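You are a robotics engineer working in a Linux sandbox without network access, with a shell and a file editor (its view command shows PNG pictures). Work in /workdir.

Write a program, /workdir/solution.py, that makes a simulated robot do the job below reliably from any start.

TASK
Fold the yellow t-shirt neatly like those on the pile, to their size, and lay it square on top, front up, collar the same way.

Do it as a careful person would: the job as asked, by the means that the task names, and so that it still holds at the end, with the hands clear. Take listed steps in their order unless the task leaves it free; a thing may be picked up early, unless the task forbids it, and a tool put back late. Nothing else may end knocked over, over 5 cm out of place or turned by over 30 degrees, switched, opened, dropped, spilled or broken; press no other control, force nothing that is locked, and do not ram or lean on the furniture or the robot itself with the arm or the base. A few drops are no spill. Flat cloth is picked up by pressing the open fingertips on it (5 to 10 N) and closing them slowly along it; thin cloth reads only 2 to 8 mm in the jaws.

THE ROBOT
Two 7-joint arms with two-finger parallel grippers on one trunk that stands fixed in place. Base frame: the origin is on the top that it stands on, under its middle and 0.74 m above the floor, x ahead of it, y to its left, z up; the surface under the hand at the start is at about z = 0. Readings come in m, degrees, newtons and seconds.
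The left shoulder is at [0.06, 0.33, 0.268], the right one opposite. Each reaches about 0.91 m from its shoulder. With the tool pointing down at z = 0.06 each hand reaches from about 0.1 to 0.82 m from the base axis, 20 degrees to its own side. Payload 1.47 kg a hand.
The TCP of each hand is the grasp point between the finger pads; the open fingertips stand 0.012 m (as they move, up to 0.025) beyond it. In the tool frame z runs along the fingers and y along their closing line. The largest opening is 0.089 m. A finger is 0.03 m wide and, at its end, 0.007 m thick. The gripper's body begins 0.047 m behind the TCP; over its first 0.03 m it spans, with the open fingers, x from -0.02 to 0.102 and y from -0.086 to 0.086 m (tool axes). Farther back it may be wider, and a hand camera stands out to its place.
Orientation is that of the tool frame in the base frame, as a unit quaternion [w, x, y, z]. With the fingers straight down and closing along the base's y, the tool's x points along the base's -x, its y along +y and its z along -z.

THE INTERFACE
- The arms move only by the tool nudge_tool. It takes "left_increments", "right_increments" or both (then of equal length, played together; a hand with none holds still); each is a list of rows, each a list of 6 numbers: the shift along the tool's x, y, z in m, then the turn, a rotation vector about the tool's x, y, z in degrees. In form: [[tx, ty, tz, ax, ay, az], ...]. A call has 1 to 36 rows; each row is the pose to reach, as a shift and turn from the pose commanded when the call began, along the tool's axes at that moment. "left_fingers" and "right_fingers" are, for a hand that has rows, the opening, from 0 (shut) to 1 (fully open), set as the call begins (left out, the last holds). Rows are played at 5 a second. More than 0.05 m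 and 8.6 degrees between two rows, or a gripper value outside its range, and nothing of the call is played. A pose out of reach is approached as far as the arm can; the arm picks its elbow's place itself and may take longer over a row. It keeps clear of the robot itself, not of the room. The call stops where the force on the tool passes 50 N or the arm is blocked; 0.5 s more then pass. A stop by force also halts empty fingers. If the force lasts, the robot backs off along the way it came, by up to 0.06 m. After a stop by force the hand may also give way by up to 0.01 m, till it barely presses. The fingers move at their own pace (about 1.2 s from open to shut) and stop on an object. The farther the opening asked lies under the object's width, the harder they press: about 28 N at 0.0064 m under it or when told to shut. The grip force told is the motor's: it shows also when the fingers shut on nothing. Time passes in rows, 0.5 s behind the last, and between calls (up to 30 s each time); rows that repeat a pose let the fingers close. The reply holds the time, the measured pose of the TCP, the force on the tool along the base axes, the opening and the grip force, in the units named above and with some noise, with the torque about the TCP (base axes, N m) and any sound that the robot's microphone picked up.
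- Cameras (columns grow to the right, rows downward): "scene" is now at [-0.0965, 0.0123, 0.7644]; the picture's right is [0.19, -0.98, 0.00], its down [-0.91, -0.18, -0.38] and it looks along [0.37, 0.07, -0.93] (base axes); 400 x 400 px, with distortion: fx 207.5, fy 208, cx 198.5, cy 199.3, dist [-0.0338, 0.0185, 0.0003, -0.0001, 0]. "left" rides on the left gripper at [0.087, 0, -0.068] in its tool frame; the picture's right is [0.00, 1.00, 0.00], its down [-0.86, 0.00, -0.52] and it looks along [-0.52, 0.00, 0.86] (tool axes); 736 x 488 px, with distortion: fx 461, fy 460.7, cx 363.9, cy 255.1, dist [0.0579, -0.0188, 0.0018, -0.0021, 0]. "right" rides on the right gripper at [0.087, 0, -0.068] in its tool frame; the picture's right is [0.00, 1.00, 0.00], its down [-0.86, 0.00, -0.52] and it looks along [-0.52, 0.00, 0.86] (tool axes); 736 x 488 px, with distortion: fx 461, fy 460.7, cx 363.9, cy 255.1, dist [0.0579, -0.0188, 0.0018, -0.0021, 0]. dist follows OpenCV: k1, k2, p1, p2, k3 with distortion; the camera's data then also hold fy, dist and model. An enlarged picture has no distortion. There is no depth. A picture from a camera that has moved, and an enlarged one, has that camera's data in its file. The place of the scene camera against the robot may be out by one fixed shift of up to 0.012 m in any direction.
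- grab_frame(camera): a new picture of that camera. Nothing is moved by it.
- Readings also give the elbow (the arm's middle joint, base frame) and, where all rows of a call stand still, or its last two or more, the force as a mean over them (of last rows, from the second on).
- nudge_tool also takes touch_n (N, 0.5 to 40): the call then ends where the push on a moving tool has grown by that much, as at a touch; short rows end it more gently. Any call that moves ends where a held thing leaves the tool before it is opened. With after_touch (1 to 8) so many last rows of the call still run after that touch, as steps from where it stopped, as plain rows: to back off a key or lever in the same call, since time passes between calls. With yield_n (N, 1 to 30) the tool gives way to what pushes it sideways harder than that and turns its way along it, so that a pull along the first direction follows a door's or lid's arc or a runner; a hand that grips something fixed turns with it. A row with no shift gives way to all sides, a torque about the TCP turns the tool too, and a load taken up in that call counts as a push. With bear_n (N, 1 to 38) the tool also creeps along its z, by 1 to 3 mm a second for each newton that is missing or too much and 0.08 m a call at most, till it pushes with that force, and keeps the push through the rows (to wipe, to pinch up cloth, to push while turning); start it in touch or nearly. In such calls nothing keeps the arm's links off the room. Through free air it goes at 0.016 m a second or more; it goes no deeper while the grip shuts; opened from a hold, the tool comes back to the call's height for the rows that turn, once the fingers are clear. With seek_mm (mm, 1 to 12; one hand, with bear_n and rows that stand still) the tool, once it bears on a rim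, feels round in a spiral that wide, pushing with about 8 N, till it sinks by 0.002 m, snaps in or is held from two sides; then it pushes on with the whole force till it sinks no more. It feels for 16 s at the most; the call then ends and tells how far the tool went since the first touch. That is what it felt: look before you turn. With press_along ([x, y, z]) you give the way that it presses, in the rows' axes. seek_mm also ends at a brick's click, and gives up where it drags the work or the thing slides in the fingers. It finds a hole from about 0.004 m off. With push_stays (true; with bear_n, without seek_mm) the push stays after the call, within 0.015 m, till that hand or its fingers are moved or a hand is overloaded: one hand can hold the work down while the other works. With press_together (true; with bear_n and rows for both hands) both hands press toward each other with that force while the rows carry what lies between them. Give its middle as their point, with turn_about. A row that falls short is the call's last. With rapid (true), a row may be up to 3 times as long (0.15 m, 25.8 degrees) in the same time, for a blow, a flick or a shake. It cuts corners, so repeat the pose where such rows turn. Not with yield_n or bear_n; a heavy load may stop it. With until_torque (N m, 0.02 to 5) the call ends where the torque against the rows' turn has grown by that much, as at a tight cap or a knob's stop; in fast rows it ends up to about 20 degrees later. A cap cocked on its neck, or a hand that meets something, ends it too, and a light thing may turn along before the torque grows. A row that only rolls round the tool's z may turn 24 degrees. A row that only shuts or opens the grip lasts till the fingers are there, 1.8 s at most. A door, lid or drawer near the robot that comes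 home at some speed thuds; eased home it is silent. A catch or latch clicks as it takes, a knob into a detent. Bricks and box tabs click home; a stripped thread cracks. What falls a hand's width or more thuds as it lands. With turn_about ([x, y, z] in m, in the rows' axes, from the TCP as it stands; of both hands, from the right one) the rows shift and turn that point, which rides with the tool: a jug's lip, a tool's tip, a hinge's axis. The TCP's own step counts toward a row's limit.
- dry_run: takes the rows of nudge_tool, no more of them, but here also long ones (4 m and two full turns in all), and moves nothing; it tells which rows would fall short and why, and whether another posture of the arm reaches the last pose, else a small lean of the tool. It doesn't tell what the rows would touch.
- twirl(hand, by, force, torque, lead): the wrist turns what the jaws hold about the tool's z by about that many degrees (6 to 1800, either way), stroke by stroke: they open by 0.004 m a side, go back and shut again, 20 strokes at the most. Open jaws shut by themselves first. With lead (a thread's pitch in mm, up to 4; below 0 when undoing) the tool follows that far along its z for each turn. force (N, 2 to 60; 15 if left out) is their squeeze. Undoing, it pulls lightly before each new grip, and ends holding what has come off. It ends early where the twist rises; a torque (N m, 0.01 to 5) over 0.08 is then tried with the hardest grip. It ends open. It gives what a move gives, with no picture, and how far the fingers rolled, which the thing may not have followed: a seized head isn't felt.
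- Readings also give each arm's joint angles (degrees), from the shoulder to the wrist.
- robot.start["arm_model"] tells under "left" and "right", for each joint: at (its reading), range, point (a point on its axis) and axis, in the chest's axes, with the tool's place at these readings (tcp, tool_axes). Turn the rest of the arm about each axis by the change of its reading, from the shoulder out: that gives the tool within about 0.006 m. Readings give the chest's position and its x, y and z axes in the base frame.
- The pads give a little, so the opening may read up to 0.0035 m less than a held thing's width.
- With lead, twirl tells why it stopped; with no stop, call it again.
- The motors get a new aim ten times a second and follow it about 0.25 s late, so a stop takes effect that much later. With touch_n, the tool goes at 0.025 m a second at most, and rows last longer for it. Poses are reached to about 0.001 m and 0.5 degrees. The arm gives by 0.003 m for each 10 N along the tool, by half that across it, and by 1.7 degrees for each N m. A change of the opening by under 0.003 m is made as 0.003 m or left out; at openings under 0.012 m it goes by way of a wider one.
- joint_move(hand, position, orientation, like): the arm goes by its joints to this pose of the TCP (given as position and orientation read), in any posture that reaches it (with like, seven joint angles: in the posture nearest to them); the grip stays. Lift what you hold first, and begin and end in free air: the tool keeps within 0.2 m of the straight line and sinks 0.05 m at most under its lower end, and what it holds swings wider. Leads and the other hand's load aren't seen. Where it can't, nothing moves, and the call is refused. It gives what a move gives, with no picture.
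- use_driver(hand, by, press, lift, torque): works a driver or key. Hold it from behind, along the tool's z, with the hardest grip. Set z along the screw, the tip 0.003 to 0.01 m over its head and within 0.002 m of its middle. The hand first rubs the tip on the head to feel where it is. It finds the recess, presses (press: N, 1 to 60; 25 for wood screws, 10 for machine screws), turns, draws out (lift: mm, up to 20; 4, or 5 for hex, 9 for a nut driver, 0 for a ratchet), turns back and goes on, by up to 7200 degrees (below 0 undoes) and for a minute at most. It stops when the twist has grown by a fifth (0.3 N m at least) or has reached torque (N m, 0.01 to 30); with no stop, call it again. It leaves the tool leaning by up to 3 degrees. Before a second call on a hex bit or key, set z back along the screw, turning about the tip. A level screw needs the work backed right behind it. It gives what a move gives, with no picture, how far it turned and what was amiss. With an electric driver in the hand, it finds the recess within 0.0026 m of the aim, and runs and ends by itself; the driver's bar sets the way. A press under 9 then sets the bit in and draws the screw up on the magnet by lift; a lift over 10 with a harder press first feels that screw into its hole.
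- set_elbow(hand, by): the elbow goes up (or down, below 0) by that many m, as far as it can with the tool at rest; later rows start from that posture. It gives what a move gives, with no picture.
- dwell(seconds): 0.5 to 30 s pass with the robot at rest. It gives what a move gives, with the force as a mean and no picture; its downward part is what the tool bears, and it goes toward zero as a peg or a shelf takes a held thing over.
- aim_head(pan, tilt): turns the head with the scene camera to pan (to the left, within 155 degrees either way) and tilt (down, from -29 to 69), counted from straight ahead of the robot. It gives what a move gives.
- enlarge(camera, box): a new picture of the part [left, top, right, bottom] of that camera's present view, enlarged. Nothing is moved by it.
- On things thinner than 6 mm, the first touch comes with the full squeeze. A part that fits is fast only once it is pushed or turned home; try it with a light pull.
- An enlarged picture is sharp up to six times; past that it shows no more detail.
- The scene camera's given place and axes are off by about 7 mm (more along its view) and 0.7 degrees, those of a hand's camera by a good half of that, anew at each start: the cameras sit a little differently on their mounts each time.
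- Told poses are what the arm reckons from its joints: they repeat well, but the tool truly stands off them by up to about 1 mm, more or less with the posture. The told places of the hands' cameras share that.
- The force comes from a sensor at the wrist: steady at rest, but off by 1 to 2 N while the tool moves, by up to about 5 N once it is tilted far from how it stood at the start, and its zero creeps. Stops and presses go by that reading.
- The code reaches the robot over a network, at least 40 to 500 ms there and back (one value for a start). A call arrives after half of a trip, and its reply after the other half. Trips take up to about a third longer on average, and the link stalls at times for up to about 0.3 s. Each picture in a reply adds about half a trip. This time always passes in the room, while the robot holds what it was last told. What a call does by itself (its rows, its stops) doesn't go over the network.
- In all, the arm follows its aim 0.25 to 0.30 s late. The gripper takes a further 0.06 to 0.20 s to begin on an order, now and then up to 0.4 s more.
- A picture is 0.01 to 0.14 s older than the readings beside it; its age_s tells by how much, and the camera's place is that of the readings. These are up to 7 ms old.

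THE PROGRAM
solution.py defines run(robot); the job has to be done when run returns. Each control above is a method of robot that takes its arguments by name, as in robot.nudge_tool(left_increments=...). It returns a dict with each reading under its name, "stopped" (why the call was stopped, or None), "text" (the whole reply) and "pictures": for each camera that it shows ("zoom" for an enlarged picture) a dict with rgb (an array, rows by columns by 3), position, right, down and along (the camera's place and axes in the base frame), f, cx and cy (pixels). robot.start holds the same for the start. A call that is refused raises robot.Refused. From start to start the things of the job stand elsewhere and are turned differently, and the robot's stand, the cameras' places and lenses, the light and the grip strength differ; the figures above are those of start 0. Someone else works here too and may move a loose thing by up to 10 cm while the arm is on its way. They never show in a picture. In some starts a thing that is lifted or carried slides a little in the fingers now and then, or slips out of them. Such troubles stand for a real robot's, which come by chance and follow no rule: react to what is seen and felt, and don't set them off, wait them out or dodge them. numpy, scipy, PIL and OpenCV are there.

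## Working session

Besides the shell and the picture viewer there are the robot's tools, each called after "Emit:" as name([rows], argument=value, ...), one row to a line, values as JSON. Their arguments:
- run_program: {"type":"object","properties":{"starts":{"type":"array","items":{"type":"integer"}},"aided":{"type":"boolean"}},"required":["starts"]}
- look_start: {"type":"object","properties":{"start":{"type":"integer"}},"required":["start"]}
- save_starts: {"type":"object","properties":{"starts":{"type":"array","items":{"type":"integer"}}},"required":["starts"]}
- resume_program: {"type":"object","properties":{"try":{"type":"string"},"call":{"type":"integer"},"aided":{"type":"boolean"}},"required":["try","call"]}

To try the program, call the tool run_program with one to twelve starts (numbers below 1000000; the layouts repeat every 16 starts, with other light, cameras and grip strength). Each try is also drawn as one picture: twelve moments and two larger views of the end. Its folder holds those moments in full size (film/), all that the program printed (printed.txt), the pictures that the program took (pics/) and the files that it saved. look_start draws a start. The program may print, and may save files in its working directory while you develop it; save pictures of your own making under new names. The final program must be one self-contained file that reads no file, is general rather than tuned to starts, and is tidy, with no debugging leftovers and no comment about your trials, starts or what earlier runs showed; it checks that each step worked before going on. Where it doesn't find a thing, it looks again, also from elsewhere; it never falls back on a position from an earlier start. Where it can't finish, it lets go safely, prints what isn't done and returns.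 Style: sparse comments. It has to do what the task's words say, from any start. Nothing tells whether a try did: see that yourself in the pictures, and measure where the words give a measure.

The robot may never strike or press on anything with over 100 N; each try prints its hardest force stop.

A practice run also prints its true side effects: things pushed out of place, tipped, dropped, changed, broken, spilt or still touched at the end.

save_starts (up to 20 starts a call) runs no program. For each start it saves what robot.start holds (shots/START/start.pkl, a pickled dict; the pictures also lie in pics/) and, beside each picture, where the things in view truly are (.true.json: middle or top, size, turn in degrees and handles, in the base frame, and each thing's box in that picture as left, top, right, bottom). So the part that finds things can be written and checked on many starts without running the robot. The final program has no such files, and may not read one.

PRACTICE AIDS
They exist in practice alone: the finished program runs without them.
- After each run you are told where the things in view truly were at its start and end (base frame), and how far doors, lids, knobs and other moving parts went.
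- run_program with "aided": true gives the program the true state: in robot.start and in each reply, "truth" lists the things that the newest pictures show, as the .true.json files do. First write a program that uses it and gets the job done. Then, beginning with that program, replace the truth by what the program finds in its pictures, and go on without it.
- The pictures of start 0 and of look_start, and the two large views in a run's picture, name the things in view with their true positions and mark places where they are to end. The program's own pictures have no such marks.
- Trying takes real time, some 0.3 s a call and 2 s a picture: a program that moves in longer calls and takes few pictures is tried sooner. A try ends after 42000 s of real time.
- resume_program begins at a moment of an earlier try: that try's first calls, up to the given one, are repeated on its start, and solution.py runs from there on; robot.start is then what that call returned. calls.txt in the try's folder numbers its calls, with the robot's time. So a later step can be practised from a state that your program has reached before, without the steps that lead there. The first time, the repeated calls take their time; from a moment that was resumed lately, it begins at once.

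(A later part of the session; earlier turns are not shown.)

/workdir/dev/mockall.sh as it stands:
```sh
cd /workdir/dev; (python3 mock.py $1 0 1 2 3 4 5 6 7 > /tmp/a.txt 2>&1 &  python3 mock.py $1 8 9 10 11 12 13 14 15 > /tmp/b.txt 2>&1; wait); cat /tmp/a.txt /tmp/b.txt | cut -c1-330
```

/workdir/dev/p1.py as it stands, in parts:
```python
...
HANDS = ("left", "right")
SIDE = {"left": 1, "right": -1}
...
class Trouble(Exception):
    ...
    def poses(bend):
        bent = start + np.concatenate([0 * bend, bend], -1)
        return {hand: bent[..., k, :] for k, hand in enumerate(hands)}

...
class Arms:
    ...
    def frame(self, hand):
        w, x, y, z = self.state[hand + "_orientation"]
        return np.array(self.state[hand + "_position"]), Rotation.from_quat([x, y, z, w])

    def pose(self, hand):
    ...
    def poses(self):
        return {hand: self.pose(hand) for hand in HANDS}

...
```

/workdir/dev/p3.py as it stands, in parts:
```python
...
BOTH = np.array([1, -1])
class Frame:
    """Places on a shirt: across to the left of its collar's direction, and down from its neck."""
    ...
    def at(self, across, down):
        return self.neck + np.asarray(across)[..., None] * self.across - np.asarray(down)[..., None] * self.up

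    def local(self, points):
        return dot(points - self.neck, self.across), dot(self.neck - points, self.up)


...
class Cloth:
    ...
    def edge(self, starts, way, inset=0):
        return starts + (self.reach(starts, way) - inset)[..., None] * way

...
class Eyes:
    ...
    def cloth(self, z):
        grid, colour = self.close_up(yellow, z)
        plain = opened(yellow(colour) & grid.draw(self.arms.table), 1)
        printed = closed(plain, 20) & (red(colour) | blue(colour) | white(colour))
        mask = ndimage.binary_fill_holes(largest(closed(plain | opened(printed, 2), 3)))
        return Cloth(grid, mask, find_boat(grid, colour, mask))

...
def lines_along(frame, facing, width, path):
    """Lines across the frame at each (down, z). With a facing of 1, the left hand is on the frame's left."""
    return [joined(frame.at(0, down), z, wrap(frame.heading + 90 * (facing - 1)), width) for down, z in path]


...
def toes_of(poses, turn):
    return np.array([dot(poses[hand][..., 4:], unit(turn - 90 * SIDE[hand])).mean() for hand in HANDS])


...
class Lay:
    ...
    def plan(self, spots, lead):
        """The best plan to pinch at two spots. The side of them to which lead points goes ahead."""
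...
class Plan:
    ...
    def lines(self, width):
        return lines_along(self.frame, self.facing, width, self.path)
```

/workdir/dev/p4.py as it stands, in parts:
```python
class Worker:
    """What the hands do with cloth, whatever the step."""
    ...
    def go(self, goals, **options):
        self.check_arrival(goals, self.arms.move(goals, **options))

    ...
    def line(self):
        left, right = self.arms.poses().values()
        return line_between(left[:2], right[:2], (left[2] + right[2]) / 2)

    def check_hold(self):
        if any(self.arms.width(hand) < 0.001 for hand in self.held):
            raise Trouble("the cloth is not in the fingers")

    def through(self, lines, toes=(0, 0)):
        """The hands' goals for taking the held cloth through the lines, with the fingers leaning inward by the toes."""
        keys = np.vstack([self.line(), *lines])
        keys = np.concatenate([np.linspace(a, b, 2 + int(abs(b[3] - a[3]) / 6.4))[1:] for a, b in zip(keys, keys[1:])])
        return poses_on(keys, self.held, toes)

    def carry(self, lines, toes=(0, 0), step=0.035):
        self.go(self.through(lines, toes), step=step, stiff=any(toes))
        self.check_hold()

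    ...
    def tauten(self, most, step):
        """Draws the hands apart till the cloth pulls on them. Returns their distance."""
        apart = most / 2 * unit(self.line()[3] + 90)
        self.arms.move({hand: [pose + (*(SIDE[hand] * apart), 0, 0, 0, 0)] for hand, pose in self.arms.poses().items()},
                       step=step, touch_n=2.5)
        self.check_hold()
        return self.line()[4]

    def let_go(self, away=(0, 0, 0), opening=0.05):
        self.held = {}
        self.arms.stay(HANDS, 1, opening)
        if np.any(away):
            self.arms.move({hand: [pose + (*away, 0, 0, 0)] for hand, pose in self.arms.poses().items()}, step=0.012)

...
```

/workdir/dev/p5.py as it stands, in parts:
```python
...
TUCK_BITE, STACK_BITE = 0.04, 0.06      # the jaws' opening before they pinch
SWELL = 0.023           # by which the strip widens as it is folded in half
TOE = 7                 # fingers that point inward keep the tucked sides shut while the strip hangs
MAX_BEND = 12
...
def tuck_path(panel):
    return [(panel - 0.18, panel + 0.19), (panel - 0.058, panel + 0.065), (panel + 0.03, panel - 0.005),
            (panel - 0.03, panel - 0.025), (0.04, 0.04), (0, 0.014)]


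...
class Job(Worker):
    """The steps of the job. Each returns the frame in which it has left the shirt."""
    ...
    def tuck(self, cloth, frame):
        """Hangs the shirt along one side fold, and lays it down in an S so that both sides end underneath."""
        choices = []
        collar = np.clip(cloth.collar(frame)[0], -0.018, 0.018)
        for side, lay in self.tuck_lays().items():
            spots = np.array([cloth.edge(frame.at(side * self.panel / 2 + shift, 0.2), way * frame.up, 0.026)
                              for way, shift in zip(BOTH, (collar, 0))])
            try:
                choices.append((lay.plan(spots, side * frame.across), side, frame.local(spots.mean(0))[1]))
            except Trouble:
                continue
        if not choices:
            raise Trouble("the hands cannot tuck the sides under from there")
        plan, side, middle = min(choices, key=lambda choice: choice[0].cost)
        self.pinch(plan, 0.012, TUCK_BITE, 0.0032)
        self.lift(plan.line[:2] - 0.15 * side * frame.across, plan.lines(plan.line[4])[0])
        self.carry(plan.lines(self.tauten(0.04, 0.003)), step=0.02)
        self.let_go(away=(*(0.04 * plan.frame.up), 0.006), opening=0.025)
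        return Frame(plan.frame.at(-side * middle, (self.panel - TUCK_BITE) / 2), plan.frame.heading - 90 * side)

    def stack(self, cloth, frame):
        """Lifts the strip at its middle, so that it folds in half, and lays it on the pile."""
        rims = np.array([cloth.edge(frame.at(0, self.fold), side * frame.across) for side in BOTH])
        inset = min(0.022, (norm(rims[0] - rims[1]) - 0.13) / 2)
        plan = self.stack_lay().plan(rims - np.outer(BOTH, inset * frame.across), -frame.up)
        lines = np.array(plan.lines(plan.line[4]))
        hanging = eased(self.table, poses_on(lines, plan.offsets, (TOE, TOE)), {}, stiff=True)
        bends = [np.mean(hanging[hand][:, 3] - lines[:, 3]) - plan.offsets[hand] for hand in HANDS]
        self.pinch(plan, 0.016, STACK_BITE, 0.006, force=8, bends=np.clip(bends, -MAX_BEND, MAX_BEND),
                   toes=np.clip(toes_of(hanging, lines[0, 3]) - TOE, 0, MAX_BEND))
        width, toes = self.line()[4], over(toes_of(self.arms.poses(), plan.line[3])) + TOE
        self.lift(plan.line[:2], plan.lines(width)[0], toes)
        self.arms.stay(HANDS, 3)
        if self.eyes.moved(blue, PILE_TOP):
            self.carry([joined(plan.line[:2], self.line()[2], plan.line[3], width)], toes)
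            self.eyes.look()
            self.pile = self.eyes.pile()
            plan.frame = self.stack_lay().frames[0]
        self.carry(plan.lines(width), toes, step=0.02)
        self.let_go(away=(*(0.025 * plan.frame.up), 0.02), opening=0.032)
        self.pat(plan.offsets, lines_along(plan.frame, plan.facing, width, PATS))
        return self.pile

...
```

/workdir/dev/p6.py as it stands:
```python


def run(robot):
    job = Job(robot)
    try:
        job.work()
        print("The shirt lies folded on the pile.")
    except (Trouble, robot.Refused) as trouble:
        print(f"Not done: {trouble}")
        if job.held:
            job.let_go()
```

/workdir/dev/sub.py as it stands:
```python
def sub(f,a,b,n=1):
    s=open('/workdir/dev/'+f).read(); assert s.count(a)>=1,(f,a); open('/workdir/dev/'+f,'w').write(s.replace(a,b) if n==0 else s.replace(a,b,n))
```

View /tmp/m.png

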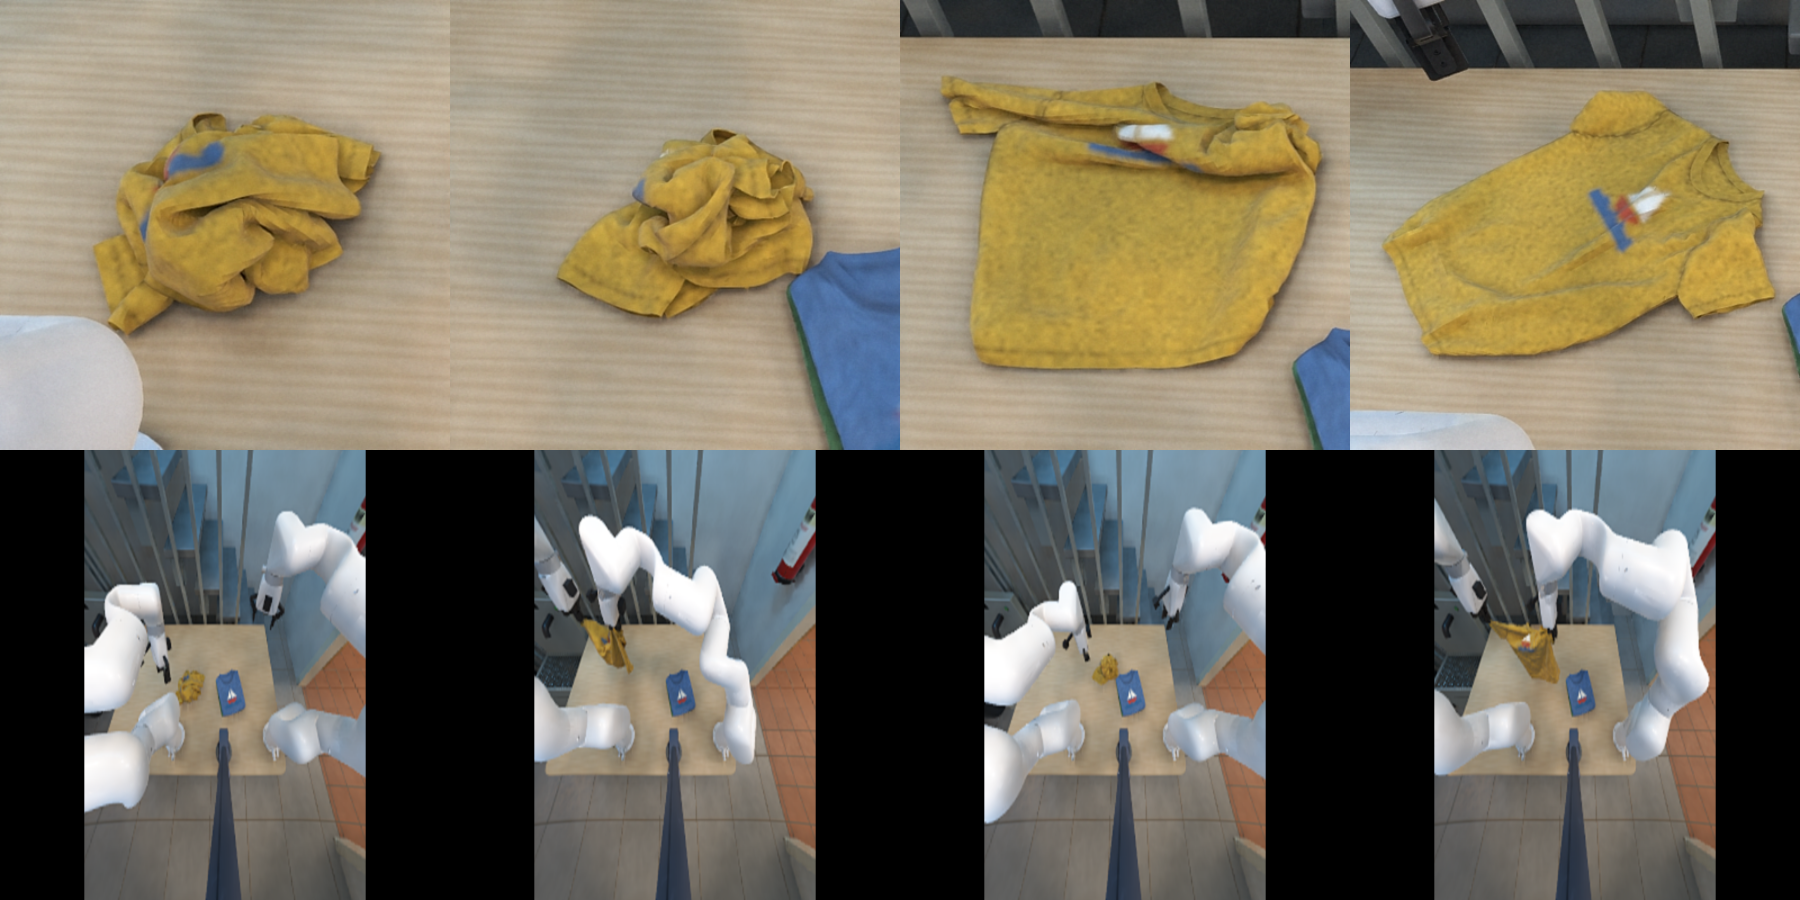

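```bash
cd /workdir/dev; cat > ed18.py <<'EOF'
from sub import sub
sub('p5.py','''SWELL = 0.023           # by which the strip widens as it is folded in half
''','''SWELL = 0.021           # by which the strip widens as it is folded in half
TAPER = 0.011           # by which the sides are tucked in more at the hem, so that the lower half stays hidden
''')
sub('p5.py','''            spots = np.array([cloth.edge(frame.at(side * self.panel / 2 + shift, 0.2), way * frame.up, 0.026)
                              for way, shift in zip(BOTH, (collar, 0))])''','''            spots = np.array([cloth.edge(frame.at(side * self.panel / 2 + shift, 0.2), way * frame.up, 0.026)
                              for way, shift in zip(BOTH, (collar, -side * TAPER / 2))])''')
sub('p5.py','''        self.carry(plan.lines(self.tauten(0.04, 0.003)), step=0.02)
        self.let_go(away''','''        width, goals = self.tauten(0.04, 0.003), {}
        for hand in HANDS:
            taper = TAPER * (SIDE[hand] == side * plan.facing)
            lane = Frame(plan.frame.at(0, taper / 2), plan.frame.heading)
            goals[hand] = self.through(lines_along(lane, plan.facing, width, tuck_path(self.panel - taper)))[hand]
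        self.go(goals, step=0.02)
        self.check_hold()
        self.let_go(away''')
sub('p5.py','''toes_of(hanging, lines[0, 3]) - TOE, 0, MAX_BEND))''','''toes_of(hanging, lines[0, 3]) - TOE, -TOE, MAX_BEND))''')
EOF
python3 ed18.py; cat log.py > e18.py; timeout 570 bash mockall.sh e18.py > /tmp/mock18.txt; grep -v "^The shirt\|STEP spread\|STEP by_hem" /tmp/mock18.txt | cut -c1-280
```

```text
0 sim 133 cpu 37
   STEP tuck   PLAN cost 0.334 [0.554 0.188 0.    0.953 0.373] {'left': -89, 'right': 90} [0.48 0.08] 60.0 1.0 crowd 0.005 cpu 2.2
   PLAN cost 0.351 [ 0.406  0.188  0.    -0.737  0.373] {'left': -90, 'right': 90} [0.42 0.  ] -120.0 -1.0 crowd 0.004 cpu 2.5
   STEP stack   PLAN cost 0.315 [  0.44    0.038   0.    -29.955   0.13 ] {'left': 90, 'right': -90} [ 0.129 -0.158] 180.0 -1.0 crowd 0.000 cpu 0.0
   WORST lean 40 right 50
   LEANS |z0.02 o 0 0 b 0 0 y -1 0|z0.31 o -6 -6 b 0 -2 y -1 0|z0.14 o -6 -6 b 0 -21 y -1 0|z0.06 o -7 -6 b 0 -31 y -4 3|z0.06 o -7 -6 b 0 -31 y -4 3
1 sim 134 cpu 65
   STEP tuck   PLAN cost 0.607 [ 0.33  -0.148  0.    30.691  0.372] {'left': -89, 'right': 89} [ 0.34 -0.14] -120.0 -1.0 crowd 0.001 cpu 2.0
   PLAN cost 0.600 [ 0.459 -0.075  0.    29.002  0.374] {'left': -90, 'right': 90} [ 0.44 -0.12] 40.0 1.0 crowd 0.000 cpu 2.1
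   STEP stack   PLAN cost 0.600 [  0.405  -0.167   0.    -49.988   0.13 ] {'left': 90, 'right': -90} [0.373 0.262] 346.0 1.0 crowd 0.000 cpu 0.0
      FAULTS [0.001 0.    0.    0.    0.    0.017 0.    0.    0.001] {'l': [0.18, 0.38, 0.26, 76.0, -35.38, 1.08], 'r': [0.15, 0.25, 0.26, -84.43, -24.09, 5.88]} #49 {} rows=11 t=115.5 real=102 
   WORST lean 31 left 55
   LEANS |z0.02 o 0 0 b 0 0 y 0 10|z0.31 o -7 -6 b 0 0 y 0 10|z0.31 o -7 -6 b -4 -1 y 0 16|z0.31 o -7 -6 b -15 -1 y 0 18|z0.31 o -7 -6 b -23 0 y 0 18|z0.31 o -7 -6 b -29 0 y 0 17|z0.24 o -7 -2 b -29 -16 y 0 17|z0.06 o -7 -7 b -16 0 y 0 10|z0.06 o -7 -7 b -16 0 y 0 10
2 sim 135 cpu 34
   STEP tuck   PLAN cost 0.539 [ 0.31  -0.168  0.    30.691  0.372] {'left': -89, 'right': 90} [ 0.3 -0.1] -150.0 -1.0 crowd 0.006 cpu 1.6
   PLAN cost 0.535 [ 0.439 -0.095  0.    29.002  0.374] {'left': -90, 'right': 90} [ 0.4  -0.06] 50.0 1.0 crowd 0.000 cpu 1.6
   STEP stack   PLAN cost 0.529 [  0.374  -0.112   0.    -39.959   0.13 ] {'left': 90, 'right': -89} [0.389 0.264] 344.0 1.0 crowd 0.000 cpu 0.0
      FAULTS [0.    0.    0.    0.    0.    0.01  0.    0.    0.001] {'l': [0.2, 0.39, 0.26, 74.0, -30.85, 0.43], 'r': [0.16, 0.26, 0.26, -85.74, -24.93, 5.78]} #50 {} rows=8 t=116.2 real=136 
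   WORST lean 26 left 55
   LEANS |z0.02 o 0 0 b 0 0 y 0 11|z0.31 o -7 -6 b -3 0 y 0 12|z0.31 o -7 -6 b -10 0 y 0 16|z0.31 o -7 -6 b -18 0 y 0 18|z0.31 o -8 -8 b -24 1 y 0 19|z0.24 o -7 0 b -24 -20 y 0 17|z0.06 o -7 -5 b -6 -6 y 0 11|z0.06 o -7 -5 b -6 -6 y 0 11
3 sim 132 cpu 31
   STEP tuck   PLAN cost 0.305 [ 0.312 -0.204  0.    21.023  0.373] {'left': -90, 'right': 90} [ 0.32 -0.12] -120.0 -1.0 crowd 0.006 cpu 1.5
   PLAN cost 0.311 [ 0.451 -0.153  0.    19.336  0.374] {'left': -90, 'right': 89} [ 0.42 -0.12] 40.0 1.0 crowd 0.003 cpu 1.7
   STEP stack   PLAN cost 0.262 [  0.36   -0.078   0.    -30.205   0.13 ] {'left': 90, 'right': -90} [0.425 0.262] 23.0 1.0 crowd 0.000 cpu 0.0
   WORST lean 34 left 52
   LEANS |z0.02 o 0 0 b 0 0 y 0 0|z0.31 o -7 -7 b -8 0 y 0 0|z0.31 o -6 -7 b -32 0 y 0 0|z0.22 o -6 -7 b -26 0 y 0 0|z0.06 o -7 -7 b -7 0 y 0 0|z0.06 o -7 -7 b -7 0 y 0 0
4 sim 133 cpu 29
   STEP tuck   PLAN cost 0.494 [ 0.31  -0.128  0.    30.691  0.372] {'left': -90, 'right': 89} [ 0.32 -0.14] -130.0 -1.0 crowd 0.000 cpu 1.8
   PLAN cost 0.483 [ 0.439 -0.055  0.    29.002  0.374] {'left': -89, 'right': 90} [ 0.44 -0.12] 40.0 1.0 crowd 0.000 cpu 2.0
   STEP stack   PLAN cost 0.477 [  0.405  -0.167   0.    -49.988   0.13 ] {'left': 90, 'right': -90} [0.403 0.317] 3.0 1.0 crowd 0.000 cpu 0.0
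   WORST lean 29 left 56
   LEANS |z0.02 o 0 0 b 0 0 y 0 0|z0.31 o -7 -6 b -1 0 y 0 2|z0.31 o -7 -6 b -9 0 y 0 3|z0.31 o -7 -6 b -20 0 y 0 0|z0.31 o -7 -7 b -27 0 y 0 0|z0.06 o -7 -6 b -8 0 y 0 0|z0.06 o -7 -6 b -8 0 y 0 0
5 sim 132 cpu 29
   STEP tuck   PLAN cost 0.421 [ 0.33  -0.168  0.    30.691  0.372] {'left': -90, 'right': 90} [ 0.34 -0.16] -130.0 -1.0 crowd 0.000 cpu 2.3
   PLAN cost 0.418 [ 0.459 -0.095  0.    29.002  0.374] {'left': -89, 'right': 90} [ 0.46 -0.12] 40.0 1.0 crowd 0.000 cpu 2.4
   STEP stack   PLAN cost 0.413 [  0.425  -0.167   0.    -49.988   0.13 ] {'left': 90, 'right': -90} [0.404 0.409] 29.0 1.0 crowd 0.000 cpu 0.0
   WORST lean 31 left 51
   LEANS |z0.02 o 0 0 b 0 0 y 0 0|z0.31 o -7 -7 b -3 0 y 0 0|z0.31 o -7 -7 b -12 0 y 0 0|z0.31 o -7 -7 b -24 0 y 0 0|z0.31 o -6 -7 b -30 0 y 0 0|z0.06 o -6 -7 b 0 13 y 0 0|z0.06 o -6 -7 b 0 13 y 0 0
6 sim 130 cpu 30
   STEP tuck   PLAN cost 0.071 [ 0.438  0.047  0.    50.947  0.373] {'left': -89, 'right': -90} [0.48 0.  ] 60.0 1.0 crowd 0.000 cpu 1.9
   PLAN cost 0.063 [ 0.344 -0.067  0.    49.259  0.374] {'left': -90, 'right': -89} [ 0.46 -0.14] -120.0 -1.0 crowd 0.000 cpu 1.8
   STEP stack   PLAN cost 0.073 [  0.476  -0.084   0.    -29.955   0.13 ] {'left': -90, 'right': -90} [ 0.335 -0.435] 211.0 -1.0 crowd 0.000 cpu 0.0
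   WORST lean 35 left 20
   LEANS |z0.02 o -14 -11 b 0 0 y 0 0|z0.31 o -21 -18 b 0 0 y 0 0|z0.06 o -21 -18 b 0 0 y 0 0|z0.06 o -21 -18 b 0 0 y 0 0
7 sim 134 cpu 22
   STEP tuck   PLAN cost 0.187 [ 0.427  0.116  0.    40.879  0.373] {'left': -90, 'right': -90} [0.52 0.  ] 60.0 1.0 crowd 0.000 cpu 1.5
   PLAN cost 0.236 [ 0.314  0.021  0.    39.191  0.374] {'left': -89, 'right': -90} [ 0.46 -0.14] -120.0 -1.0 crowd 0.000 cpu 1.5
   STEP stack   PLAN cost 0.164 [  0.48   -0.042   0.    -29.955   0.13 ] {'left': -90, 'right': -90} [ 0.336 -0.407] 243.0 -1.0 crowd 0.000 cpu 0.0
   WORST lean 27 left 22
   LEANS |z0.02 o -12 -13 b 0 0 y 2 -1|z0.31 o -19 -20 b 0 0 y 2 -1|z0.31 o -19 -20 b 0 0 y 2 -1|z0.06 o -19 -20 b -11 0 y 2 -1|z0.06 o -19 -20 b -11 0 y 2 -1
8 sim 131 cpu 29
   STEP tuck   PLAN cost 0.224 [ 0.292 -0.304  0.    21.023  0.373] {'left': -90, 'right': 90} [ 0.36 -0.3 ] -160.0 -1.0 crowd 0.004 cpu 2.0
   PLAN cost 0.177 [ 0.431 -0.253  0.    19.336  0.374] {'left': -89, 'right': 90} [ 0.48 -0.24] 30.0 1.0 crowd 0.005 cpu 2.3
   STEP stack   PLAN cost 0.135 [  0.438  -0.28    0.    -60.045   0.13 ] {'left': 90, 'right': -90} [0.411 0.072] 328.0 1.0 crowd 0.000 cpu 0.0
   WORST lean 44 left 28
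   LEANS |z0.02 o 6 -7 b 1 -1 y -14 12|z0.31 o -8 -11 b 5 -14 y -14 12|z0.31 o -6 -9 b -1 -19 y -14 12|z0.31 o -6 -12 b -2 -5 y -14 21|z0.31 o -4 -11 b -9 -5 y -14 27|z0.06 o -5 -14 b -6 -1 y -14 12|z0.06 o -5 -14 b -6 -1 y -14 12
9 sim 138 cpu 64
   STEP tuck   PLAN cost 0.566 [ 0.318 -0.263  0.    10.797  0.375] {'left': -89, 'right': 90} [ 0.34 -0.24] -180.0 -1.0 crowd 0.005 cpu 1.5
   PLAN cost 0.549 [ 0.464 -0.238  0.     9.111  0.373] {'left': -90, 'right': 89} [ 0.46 -0.26] 20.0 1.0 crowd 0.000 cpu 1.5
   STEP stack   PLAN cost 0.444 [  0.412  -0.292   0.    -69.978   0.13 ] {'left': 90, 'right': -89} [0.321 0.11 ] 348.0 1.0 crowd 0.000 cpu 0.0
   WORST lean 45 left 31
   LEANS |z0.02 o 9 -9 b 1 -1 y -9 10|z0.31 o -7 -10 b 2 -31 y -9 10|z0.31 o -7 -7 b 0 -39 y -9 11|z0.31 o -6 -4 b -2 -35 y -9 17|z0.31 o 0 -13 b -35 -9 y -9 18|z0.24 o -1 -14 b -34 -5 y -9 17|z0.06 o -6 -15 b -1 -2 y -9 10|z0.06 o -6 -15 b -1 -2 y -9 10
10 sim 137 cpu 31
   STEP tuck   PLAN cost 0.613 [ 0.292 -0.164  0.    21.023  0.373] {'left': -90, 'right': 90} [ 0.34 -0.08] -90.0 -1.0 crowd 0.004 cpu 1.5
   PLAN cost 0.574 [ 0.431 -0.113  0.    19.336  0.374] {'left': -90, 'right': 90} [ 0.38 -0.06] 50.0 1.0 crowd 0.003 cpu 1.4
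   STEP stack   PLAN cost 0.504 [  0.354  -0.112   0.    -39.959   0.13 ] {'left': 90, 'right': -90} [0.378 0.296] 19.0 1.0 crowd 0.000 cpu 0.0
      FAULTS [0.    0.015 0.    0.    0.    0.    0.    0.    0.   ] {'l': [0.15, 0.29, 0.26, 109.0, -43.46, -21.09], 'r': [0.19, 0.16, 0.26, -71.0, -2.28, 6.62]} #50 {} rows=12 t=118.6 real=124 
   WORST lean 42 left 55
   LEANS |z0.02 o 0 0 b 0 0 y 0 0|z0.31 o -7 -7 b -6 -4 y 0 0|z0.31 o -7 -7 b -27 -1 y 0 0|z0.31 o -6 -7 b -41 -1 y 0 0|z0.24 o -6 -7 b -39 0 y 0 0|z0.06 o -6 -7 b -13 0 y 0 0|z0.06 o -6 -7 b -13 0 y 0 0
11 sim 138 cpu 30
   STEP tuck   PLAN cost 0.597 [ 0.318 -0.203  0.    10.797  0.375] {'left': -90, 'right': 90} [ 0.28 -0.08] -150.0 -1.0 crowd 0.002 cpu 1.7
   PLAN cost 0.569 [ 0.464 -0.178  0.     9.111  0.373] {'left': -90, 'right': 90} [ 0.4  -0.04] 30.0 1.0 crowd 0.000 cpu 1.6
   STEP stack   PLAN cost 0.566 [  0.358  -0.08    0.    -60.045   0.13 ] {'left': 90, 'right': 90} [0.391 0.329] 2.0 1.0 crowd 0.000 cpu 0.0
   WORST lean 31 left 59
   LEANS |z0.02 o -12 -13 b 0 0 y -2 1|z0.31 o -19 -20 b -3 3 y -2 1|z0.31 o -19 -20 b -13 1 y -2 1|z0.31 o -19 -20 b -20 0 y -2 1|z0.31 o -18 -20 b -24 0 y -2 1|z0.06 o -19 -20 b -6 0 y -2 1|z0.06 o -19 -20 b -6 0 y -2 1
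12 sim 145 cpu 33
      FAULTS [0.    0.    0.    0.    0.    0.    0.022 0.    0.   ] {'l': [0.39, 0.04, 0.28, -180.0, 0.0, 0.0], 'r': [0.42, -0.33, 0.24, -175.43, 0.12, 3.41]} #1 {} rows=2 t=1.1 real=154 
   STEP tuck   PLAN cost 0.923 [ 0.258 -0.243  0.    10.797  0.375] {'left': -90, 'right': 89} [ 0.26 -0.12] -150.0 -1.0 crowd 0.005 cpu 1.3
   PLAN cost 0.771 [ 0.404 -0.218  0.     9.111  0.373] {'left': -90, 'right': 89} [ 0.38 -0.06] 20.0 1.0 crowd 0.004 cpu 1.2
   STEP stack   PLAN cost 0.652 [  0.332  -0.092   0.    -69.978   0.13 ] {'left': 90, 'right': 90} [0.371 0.28 ] 2.0 1.0 crowd 0.000 cpu 0.0
      FAULTS [0.    0.019 0.    0.    0.    0.    0.    0.    0.   ] {'l': [0.15, 0.34, 0.26, 94.7, -50.64, -23.66], 'r': [0.16, 0.21, 0.26, 93.08, -0.73, 20.78]} #53 {} rows=20 t=126.3 real=186 
   WORST lean 39 left 58
   LEANS |z0.02 o -12 -13 b 0 0 y 2 1|z0.31 o -19 -20 b -1 1 y 2 1|z0.31 o -20 -20 b -25 0 y 2 1|z0.31 o -21 -20 b -33 0 y 2 1|z0.06 o -20 -20 b -12 0 y 2 1|z0.06 o -20 -20 b -12 0 y 2 1
13 sim 131 cpu 33
   STEP tuck   PLAN cost 0.212 [0.554 0.188 0.    0.953 0.373] {'left': -89, 'right': 90} [0.5 0.1] 60.0 1.0 crowd 0.004 cpu 2.4
   PLAN cost 0.217 [ 0.406  0.188  0.    -0.737  0.373] {'left': -90, 'right': 90} [ 0.42 -0.04] -120.0 -1.0 crowd 0.004 cpu 2.6
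   STEP stack   PLAN cost 0.195 [  0.46    0.058   0.    -29.955   0.13 ] {'left': 90, 'right': -90} [ 0.171 -0.158] 180.0 -1.0 crowd 0.000 cpu 0.0
   WORST lean 34 left 5
   LEANS |z0.02 o 0 0 b 0 0 y 0 0|z0.31 o -6 -6 b 0 0 y 0 0|z0.14 o -6 -6 b 0 -13 y 0 0|z0.06 o -6 -6 b 0 -22 y 0 0|z0.06 o -6 -6 b 0 -22 y 0 0
14 sim 134 cpu 31
      FAULTS [0.026 0.    0.    0.    0.    0.    0.    0.    0.   ] {'l': [0.57, -0.4, 0.02, -70.0, 32.81, -48.27], 'r': [0.35, -0.48, 0.02, -70.0, -0.14, 0.01]} #25 {} rows=8 t=61.1 real=238 
   STEP tuck   PLAN cost 0.272 [ 0.332 -0.304  0.    21.023  0.373] {'left': -90, 'right': 90} [ 0.34 -0.3 ] -160.0 -1.0 crowd 0.001 cpu 1.8
   PLAN cost 0.221 [ 0.471 -0.253  0.    19.336  0.374] {'left': -90, 'right': 89} [ 0.46 -0.22] 30.0 1.0 crowd 0.004 cpu 1.7
   STEP stack   PLAN cost 0.168 [  0.418  -0.26    0.    -60.045   0.13 ] {'left': 89, 'right': -90} [0.356 0.114] 23.0 1.0 crowd 0.000 cpu 0.0
   WORST lean 58 left 28
   LEANS |z0.02 o 0 0 b 0 0 y -9 0|z0.31 o -6 -6 b -1 -14 y -9 0|z0.31 o -6 -6 b -1 -11 y -9 0|z0.31 o 3 -7 b -26 0 y -16 0|z0.24 o 2 -7 b -26 0 y -14 0|z0.17 o -3 -7 b -16 0 y -9 0|z0.06 o -6 -7 b -1 0 y -9 0|z0.06 o -6 -7 b -1 0 y -9 0
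15 sim 130 cpu 30
   STEP tuck   PLAN cost 0.176 [ 0.542  0.304  0.    10.664  0.374] {'left': -90, 'right': 90} [0.56 0.12] 30.0 1.0 crowd 0.004 cpu 2.3
   PLAN cost 0.189 [0.397 0.279 0.    8.976 0.373] {'left': -89, 'right': 90} [ 0.44 -0.02] -160.0 -1.0 crowd 0.004 cpu 2.4
   STEP stack   PLAN cost 0.165 [  0.504   0.104   0.    -59.844   0.13 ] {'left': 90, 'right': 90} [ 0.177 -0.073] 196.0 -1.0 crowd 0.000 cpu 0.0
   WORST lean 24 right 23
   LEANS |z0.02 o -14 -11 b -1 0 y -6 -2|z0.31 o -21 -18 b 0 0 y -6 -2|z0.17 o -21 -18 b 0 0 y -7 -2|z0.06 o -21 -18 b 0 -5 y -13 -2|z0.06 o -21 -18 b 0 -5 y -13 -2
```

```bash
cd /workdir/dev; grep -n "toes_of" p5.py; cat log.py - > e18d.py <<'EOF'
_pinch = Worker.pinch
def pinch(w, plan, z, *a, **k):
    _pinch(w, plan, z, *a, **k); print("pinch", k, toes_of(w.arms.poses(), plan.line[3]))
Worker.pinch = pinch
EOF
python3 mock.py e18d.py 14 2>&1 | grep "pinch\|LEANS" | cut -c1-250
```

```text
166:                   toes=np.clip(toes_of(hanging, lines[0, 3]) - TOE, -TOE, MAX_BEND))
167:        width, toes = self.line()[4], over(toes_of(self.arms.poses(), plan.line[3])) + TOE
pinch {'bends': [np.float64(-0.03231065217914875), np.float64(0.35269342036927753)]} [0. 0.]
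pinch {'retry': array([-0.008, -0.001])} [0. 0.]
pinch {} [0. 0.]
pinch {'force': 8, 'bends': array([-9.159,  0.   ]), 'toes': array([-6.228, -0.004])} [-0.169  0.187]
   LEANS |z0.02 o 0 0 b 0 0 y -9 0|z0.31 o -6 -6 b -1 -14 y -9 0|z0.31 o -6 -6 b -1 -11 y -9 0|z0.31 o 3 -7 b -26 0 y -16 0|z0.24 o 2 -7 b -26 0 y -14 0|z0.17 o -3 -7 b -16 0 y -9 0|z0.06 o -6 -7 b -1 0 y -9 0|z0.06 o -6 -7 b -1 0 y -9 0
```

```bash
cd /workdir/dev; python3 - <<'EOF'
from sub import sub
sub('p5.py','- TOE, -TOE, MAX_BEND))','- TOE, 0, MAX_BEND))')
EOF
cat log.py - > e18d.py <<'EOF'
_tuck, _go, _pinch = Job.tuck, Worker.go, Worker.pinch
def tuck(w, cloth, frame):
    w._f = frame; out = _tuck(w, cloth, frame); w._f = None
    print("end", {h: np.round(out.local(w._end[h][:2]), 4) for h in HANDS}); return out
tuck.__name__ = "tuck"; Job.tuck = tuck
def pinch(w, plan, *a, **k):
    _pinch(w, plan, *a, **k)
    if getattr(w, "_f", None): print("pinch", plan.facing, {h: np.round(w._f.local(w.arms.pose(h)[:2]), 4) for h in HANDS})
Worker.pinch = pinch
_through = Worker.through
def through(w, lines, *a):
    g = _through(w, lines, *a)
    if getattr(w, "_f", None) and len(lines) == 6:
        w._n = getattr(w, "_n", 0) + 1; h = HANDS[(w._n + 1) % 2]; w._end = {**getattr(w, "_end", {}), h: g[h][-1]}; print(h, g[h][:, 2])
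    return g
Worker.through = through
EOF
(python3 mock.py e18d.py 0 6 > /tmp/a.txt 2>&1 & python3 mock.py e18d.py 14 15 > /tmp/b.txt 2>&1; wait); cat /tmp/a.txt /tmp/b.txt | grep "^pinch\|^left\|^right\|^end\|Trace\|crash\|folded" | cut -c1-200; cat p1.py p2.py p3.py p4.py p5.py p6.py > ../solution.py; cp ../solution.py old/final_e18.py; diff old/final_e16.py ../solution.py
```

```text
pinch 1.0 {'left': array([0.071, 0.41 ]), 'right': array([0.077, 0.037])}
left [0.332 0.207 0.137 0.117 0.04  0.014]
right [0.343 0.218 0.148 0.128 0.04  0.014]
end {'left': array([0.051, 0.415]), 'right': array([0.057, 0.032])}
The shirt lies folded on the pile.
pinch -1.0 {'left': array([-0.071,  0.41 ]), 'right': array([-0.075,  0.036])}
left [0.332 0.207 0.137 0.117 0.04  0.014]
right [0.343 0.218 0.148 0.128 0.04  0.014]
end {'left': array([-0.051,  0.415]), 'right': array([-0.057,  0.031])}
The shirt lies folded on the pile.
pinch 1.0 {'left': array([-0.077,  0.037]), 'right': array([-0.071,  0.411])}
left [0.343 0.218 0.148 0.128 0.04  0.014]
right [0.332 0.207 0.137 0.117 0.04  0.014]
end {'left': array([-0.057,  0.032]), 'right': array([-0.051,  0.416])}
The shirt lies folded on the pile.
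pinch 1.0 {'left': array([0.071, 0.41 ]), 'right': array([0.075, 0.036])}
left [0.332 0.207 0.137 0.117 0.04  0.014]
right [0.343 0.218 0.148 0.128 0.04  0.014]
end {'left': array([0.051, 0.415]), 'right': array([0.057, 0.031])}
The shirt lies folded on the pile.
973c973,974
< SWELL = 0.023           # by which the strip widens as it is folded in half
---
> SWELL = 0.021           # by which the strip widens as it is folded in half
> TAPER = 0.011           # by which the sides are tucked in more at the hem, so that the lower half stays hidden
1104c1105
<                               for way, shift in zip(BOTH, (collar, 0))])
---
>                               for way, shift in zip(BOTH, (collar, -side * TAPER / 2))])
1114c1115,1121
<         self.carry(plan.lines(self.tauten(0.04, 0.003)), step=0.02)
---
>         width, goals = self.tauten(0.04, 0.003), {}
>         for hand in HANDS:
>             taper = TAPER * (SIDE[hand] == side * plan.facing)
>             lane = Frame(plan.frame.at(0, taper / 2), plan.frame.heading)
>             goals[hand] = self.through(lines_along(lane, plan.facing, width, tuck_path(self.panel - taper)))[hand]
>         self.go(goals, step=0.02)
>         self.check_hold()
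```

Emit:
run_program(starts=[177,179,183,184,185,186,188,189,190,201,206,207], aided=false)

```text
start 177: the program ran to its end; ended at 243 s after 127 calls; force stops 0; side effects: none; picture: runs/022_start177/film.png
truly, at the start (base frame, m): yellow t-shirt middle [0.288, 0.033, 0.031], its own corners (two of the hem, then the upper outer ends) [[0.314, 0.054, 0.008], [0.288, 0.052, 0.001], [0.205, 0.096, 0.001], [0.346, -0.053, 0.002]], the middle of its top edge [0.252, 0.003, 0.002], 21% lying open; folded blue t-shirt middle [0.286, 0.284, 0.031], turned 76.0 degrees; folded green t-shirt middle [0.276, 0.284, 0.01], turned 73.0 degrees
truly, at the end (base frame, m): yellow t-shirt middle [0.295, 0.282, 0.054], its own corners (two of the hem, then the upper outer ends) [[0.211, 0.258, 0.05], [0.237, 0.326, 0.048], [0.205, 0.267, 0.059], [0.243, 0.327, 0.053]], the middle of its top edge [0.179, 0.305, 0.043], 29% lying open; folded blue t-shirt middle [0.286, 0.284, 0.031], turned 76.0 degrees; folded green t-shirt middle [0.276, 0.284, 0.01], turned 73.0 degrees
The shirt lies folded on the pile.

start 179: the program ran to its end; ended at 284 s after 121 calls; force stops 0; side effects: none; picture: runs/022_start179/film.png
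truly, at the start (base frame, m): yellow t-shirt middle [0.288, -0.124, 0.031], its own corners (two of the hem, then the upper outer ends) [[0.322, -0.119, 0.008], [0.298, -0.108, 0.001], [0.247, -0.029, 0.001], [0.297, -0.228, 0.002]], the middle of its top edge [0.242, -0.133, 0.002], 22% lying open; folded blue t-shirt middle [0.342, 0.227, 0.031], turned 113.0 degrees; folded green t-shirt middle [0.334, 0.22, 0.01], turned 111.0 degrees
truly, at the end (base frame, m): yellow t-shirt middle [0.351, 0.235, 0.053], its own corners (two of the hem, then the upper outer ends) [[0.308, 0.168, 0.044], [0.29, 0.234, 0.056], [0.278, 0.178, 0.043], [0.307, 0.253, 0.055]], the middle of its top edge [0.241, 0.182, 0.043], 30% lying open; folded blue t-shirt middle [0.342, 0.227, 0.031], turned 113.0 degrees; folded green t-shirt middle [0.334, 0.22, 0.01], turned 111.0 degrees
The shirt lies folded on the pile.

start 183: the program ran to its end; ended at 222 s after 107 calls; force stops 0; side effects: none; picture: runs/022_start183/film.png
truly, at the start (base frame, m): yellow t-shirt middle [0.196, -0.092, 0.031], its own corners (two of the hem, then the upper outer ends) [[0.176, -0.12, 0.008], [0.201, -0.11, 0.001], [0.293, -0.129, 0.001], [0.116, -0.026, 0.002]], the middle of its top edge [0.222, -0.053, 0.002], 21% lying open; folded blue t-shirt middle [0.377, -0.327, 0.031], turned -27.0 degrees; folded green t-shirt middle [0.376, -0.313, 0.01], turned -29.0 degrees
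truly, at the end (base frame, m): yellow t-shirt middle [0.371, -0.341, 0.053], its own corners (two of the hem, then the upper outer ends) [[0.355, -0.258, 0.048], [0.431, -0.288, 0.047], [0.38, -0.266, 0.043], [0.446, -0.294, 0.058]], the middle of its top edge [0.419, -0.233, 0.043], 29% lying open; folded blue t-shirt middle [0.377, -0.327, 0.031], turned -27.0 degrees; folded green t-shirt middle [0.377, -0.313, 0.01], turned -29.0 degrees
The shirt lies folded on the pile.

start 184: the program ran to its end; ended at 239 s after 122 calls; force stops 0; side effects: none; picture: runs/022_start184/film.png
truly, at the start (base frame, m): yellow t-shirt middle [0.304, -0.205, 0.031], its own corners (two of the hem, then the upper outer ends) [[0.338, -0.199, 0.008], [0.313, -0.188, 0.001], [0.26, -0.111, 0.001], [0.316, -0.308, 0.002]], the middle of its top edge [0.258, -0.216, 0.002], 21% lying open; folded blue t-shirt middle [0.335, 0.12, 0.031], turned 58.0 degrees; folded green t-shirt middle [0.327, 0.117, 0.01], turned 55.0 degrees
truly, at the end (base frame, m): yellow t-shirt middle [0.344, 0.114, 0.054], its own corners (two of the hem, then the upper outer ends) [[0.24, 0.115, 0.049], [0.298, 0.173, 0.054], [0.262, 0.093, 0.065], [0.315, 0.135, 0.046]], the middle of its top edge [0.248, 0.176, 0.043], 29% lying open; folded blue t-shirt middle [0.336, 0.12, 0.031], turned 58.0 degrees; folded green t-shirt middle [0.327, 0.117, 0.01], turned 55.0 degrees
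The shirt lies folded on the pile.

start 185: the program ran to its end; ended at 276 s after 133 calls; force stops 0; side effects: none; picture: runs/022_start185/film.png
truly, at the start (base frame, m): yellow t-shirt middle [0.211, -0.178, 0.031], its own corners (two of the hem, then the upper outer ends) [[0.242, -0.165, 0.008], [0.217, -0.159, 0.001], [0.15, -0.094, 0.001], [0.242, -0.276, 0.002]], the middle of its top edge [0.168, -0.196, 0.002], 22% lying open; folded blue t-shirt middle [0.233, 0.129, 0.031], turned 78.0 degrees; folded green t-shirt middle [0.223, 0.131, 0.01], turned 76.0 degrees
truly, at the end (base frame, m): yellow t-shirt middle [0.242, 0.127, 0.055], its own corners (two of the hem, then the upper outer ends) [[0.163, 0.109, 0.056], [0.174, 0.178, 0.054], [0.16, 0.088, 0.062], [0.203, 0.135, 0.05]], the middle of its top edge [0.129, 0.148, 0.043], 28% lying open; folded blue t-shirt middle [0.233, 0.129, 0.031], turned 78.0 degrees; folded green t-shirt middle [0.223, 0.131, 0.01], turned 76.0 degrees
The shirt lies folded on the pile.

start 186: the program ran to its end; ended at 282 s after 134 calls; force stops 0; side effects: none; picture: runs/022_start186/film.png
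truly, at the start (base frame, m): yellow t-shirt middle [0.281, 0.013, 0.031], its own corners (two of the hem, then the upper outer ends) [[0.314, 0.023, 0.008], [0.288, 0.031, 0.001], [0.227, 0.102, 0.001], [0.304, -0.088, 0.002]], the middle of its top edge [0.237, -0.001, 0.002], 21% lying open; folded blue t-shirt middle [0.293, 0.267, 0.031], turned 109.0 degrees; folded green t-shirt middle [0.284, 0.257, 0.01], turned 106.0 degrees
truly, at the end (base frame, m): yellow t-shirt middle [0.303, 0.269, 0.054], its own corners (two of the hem, then the upper outer ends) [[0.252, 0.223, 0.043], [0.228, 0.287, 0.05], [0.255, 0.203, 0.055], [0.237, 0.261, 0.043]], the middle of its top edge [0.185, 0.225, 0.042], 29% lying open; folded blue t-shirt middle [0.293, 0.267, 0.031], turned 109.0 degrees; folded green t-shirt middle [0.284, 0.257, 0.01], turned 106.0 degrees
The shirt lies folded on the pile.

start 188: the program ran to its end; ended at 251 s after 134 calls; force stops 0; side effects: none; picture: runs/022_start188/film.png
truly, at the start (base frame, m): yellow t-shirt middle [0.267, -0.053, 0.031], its own corners (two of the hem, then the upper outer ends) [[0.299, -0.04, 0.008], [0.273, -0.034, 0.001], [0.206, 0.032, 0.001], [0.297, -0.152, 0.002]], the middle of its top edge [0.224, -0.071, 0.002], 21% lying open; folded blue t-shirt middle [0.281, 0.277, 0.031], turned 92.0 degrees; folded green t-shirt middle [0.271, 0.272, 0.01], turned 90.0 degrees
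truly, at the end (base frame, m): yellow t-shirt middle [0.292, 0.275, 0.053], its own corners (two of the hem, then the upper outer ends) [[0.227, 0.257, 0.048], [0.216, 0.3, 0.045], [0.229, 0.221, 0.054], [0.207, 0.294, 0.043]], the middle of its top edge [0.177, 0.275, 0.043], 28% lying open; folded blue t-shirt middle [0.281, 0.277, 0.031], turned 92.0 degrees; folded green t-shirt middle [0.271, 0.272, 0.01], turned 90.0 degrees
The shirt lies folded on the pile.

start 189: the program ran to its end; ended at 247 s after 124 calls; force stops 0; side effects: none; picture: runs/022_start189/film.png
truly, at the start (base frame, m): yellow t-shirt middle [0.208, 0.156, 0.031], its own corners (two of the hem, then the upper outer ends) [[0.18, 0.137, 0.008], [0.207, 0.137, 0.001], [0.286, 0.086, 0.001], [0.158, 0.246, 0.002]], the middle of its top edge [0.247, 0.183, 0.002], 22% lying open; folded blue t-shirt middle [0.261, -0.158, 0.031], turned -90.0 degrees; folded green t-shirt middle [0.271, -0.154, 0.01], turned -92.0 degrees
truly, at the end (base frame, m): yellow t-shirt middle [0.241, -0.158, 0.054], its own corners (two of the hem, then the upper outer ends) [[0.3, -0.097, 0.044], [0.311, -0.179, 0.05], [0.284, -0.109, 0.053], [0.302, -0.203, 0.063]], the middle of its top edge [0.361, -0.155, 0.043], 28% lying open; folded blue t-shirt middle [0.261, -0.158, 0.031], turned -90.0 degrees; folded green t-shirt middle [0.271, -0.154, 0.01], turned -92.0 degrees
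The shirt lies folded on the pile.

start 190: the program ran to its end; ended at 272 s after 123 calls; force stops 0; side effects: none; picture: runs/022_start190/film.png
truly, at the start (base frame, m): yellow t-shirt middle [0.288, -0.154, 0.031], its own corners (two of the hem, then the upper outer ends) [[0.32, -0.143, 0.008], [0.295, -0.136, 0.001], [0.233, -0.065, 0.001], [0.312, -0.254, 0.002]], the middle of its top edge [0.244, -0.169, 0.002], 21% lying open; folded blue t-shirt middle [0.273, 0.079, 0.031], turned 113.0 degrees; folded green t-shirt middle [0.266, 0.071, 0.01], turned 110.0 degrees
truly, at the end (base frame, m): yellow t-shirt middle [0.281, 0.08, 0.055], its own corners (two of the hem, then the upper outer ends) [[0.232, 0.006, 0.049], [0.179, 0.117, 0.046], [0.241, -0.004, 0.062], [0.234, 0.081, 0.048]], the middle of its top edge [0.17, 0.023, 0.043], 30% lying open; folded blue t-shirt middle [0.274, 0.079, 0.031], turned 113.0 degrees; folded green t-shirt middle [0.266, 0.071, 0.01], turned 110.0 degrees
The shirt lies folded on the pile.

start 201: the program ran to its end; ended at 251 s after 126 calls; force stops 0; side effects: none; picture: runs/022_start201/film.png
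truly, at the start (base frame, m): yellow t-shirt middle [0.211, -0.178, 0.031], its own corners (two of the hem, then the upper outer ends) [[0.242, -0.165, 0.008], [0.217, -0.159, 0.001], [0.15, -0.094, 0.001], [0.242, -0.276, 0.002]], the middle of its top edge [0.168, -0.196, 0.002], 22% lying open; folded blue t-shirt middle [0.233, 0.129, 0.031], turned 78.0 degrees; folded green t-shirt middle [0.223, 0.131, 0.01], turned 76.0 degrees
truly, at the end (base frame, m): yellow t-shirt middle [0.243, 0.122, 0.054], its own corners (two of the hem, then the upper outer ends) [[0.165, 0.094, 0.046], [0.219, 0.192, 0.06], [0.181, 0.103, 0.049], [0.165, 0.171, 0.049]], the middle of its top edge [0.123, 0.133, 0.043], 30% lying open; folded blue t-shirt middle [0.233, 0.129, 0.031], turned 78.0 degrees; folded green t-shirt middle [0.223, 0.131, 0.01], turned 76.0 degrees
The shirt lies folded on the pile.

start 206: the program ran to its end; ended at 235 s after 124 calls; force stops 0; side effects: none; picture: runs/022_start206/film.png
truly, at the start (base frame, m): yellow t-shirt middle [0.288, -0.154, 0.031], its own corners (two of the hem, then the upper outer ends) [[0.32, -0.143, 0.008], [0.295, -0.136, 0.001], [0.233, -0.065, 0.001], [0.312, -0.254, 0.002]], the middle of its top edge [0.244, -0.169, 0.002], 21% lying open; folded blue t-shirt middle [0.273, 0.079, 0.031], turned 113.0 degrees; folded green t-shirt middle [0.266, 0.071, 0.01], turned 110.0 degrees
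truly, at the end (base frame, m): yellow t-shirt middle [0.286, 0.084, 0.054], its own corners (two of the hem, then the upper outer ends) [[0.244, 0.016, 0.047], [0.201, 0.092, 0.051], [0.239, 0.01, 0.06], [0.231, 0.081, 0.056]], the middle of its top edge [0.175, 0.039, 0.043], 28% lying open; folded blue t-shirt middle [0.274, 0.079, 0.031], turned 113.0 degrees; folded green t-shirt middle [0.266, 0.071, 0.01], turned 110.0 degrees
The shirt lies folded on the pile.

start 207: the program ran to its end; ended at 244 s after 109 calls; force stops 0; side effects: none; picture: runs/022_start207/film.png
truly, at the start (base frame, m): yellow t-shirt middle [0.291, 0.26, 0.031], its own corners (two of the hem, then the upper outer ends) [[0.258, 0.25, 0.008], [0.283, 0.242, 0.001], [0.343, 0.17, 0.001], [0.27, 0.361, 0.002]], the middle of its top edge [0.335, 0.274, 0.002], 22% lying open; folded blue t-shirt middle [0.264, -0.048, 0.031], turned -74.0 degrees; folded green t-shirt middle [0.274, -0.036, 0.01], turned -77.0 degrees
truly, at the end (base frame, m): yellow t-shirt middle [0.246, -0.052, 0.055], its own corners (two of the hem, then the upper outer ends) [[0.306, 0.005, 0.048], [0.321, -0.057, 0.046], [0.285, 0.005, 0.056], [0.323, -0.083, 0.063]], the middle of its top edge [0.357, -0.011, 0.043], 28% lying open; folded blue t-shirt middle [0.264, -0.048, 0.031], turned -74.0 degrees; folded green t-shirt middle [0.274, -0.036, 0.01], turned -77.0 degrees
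The shirt lies folded on the pile.
```

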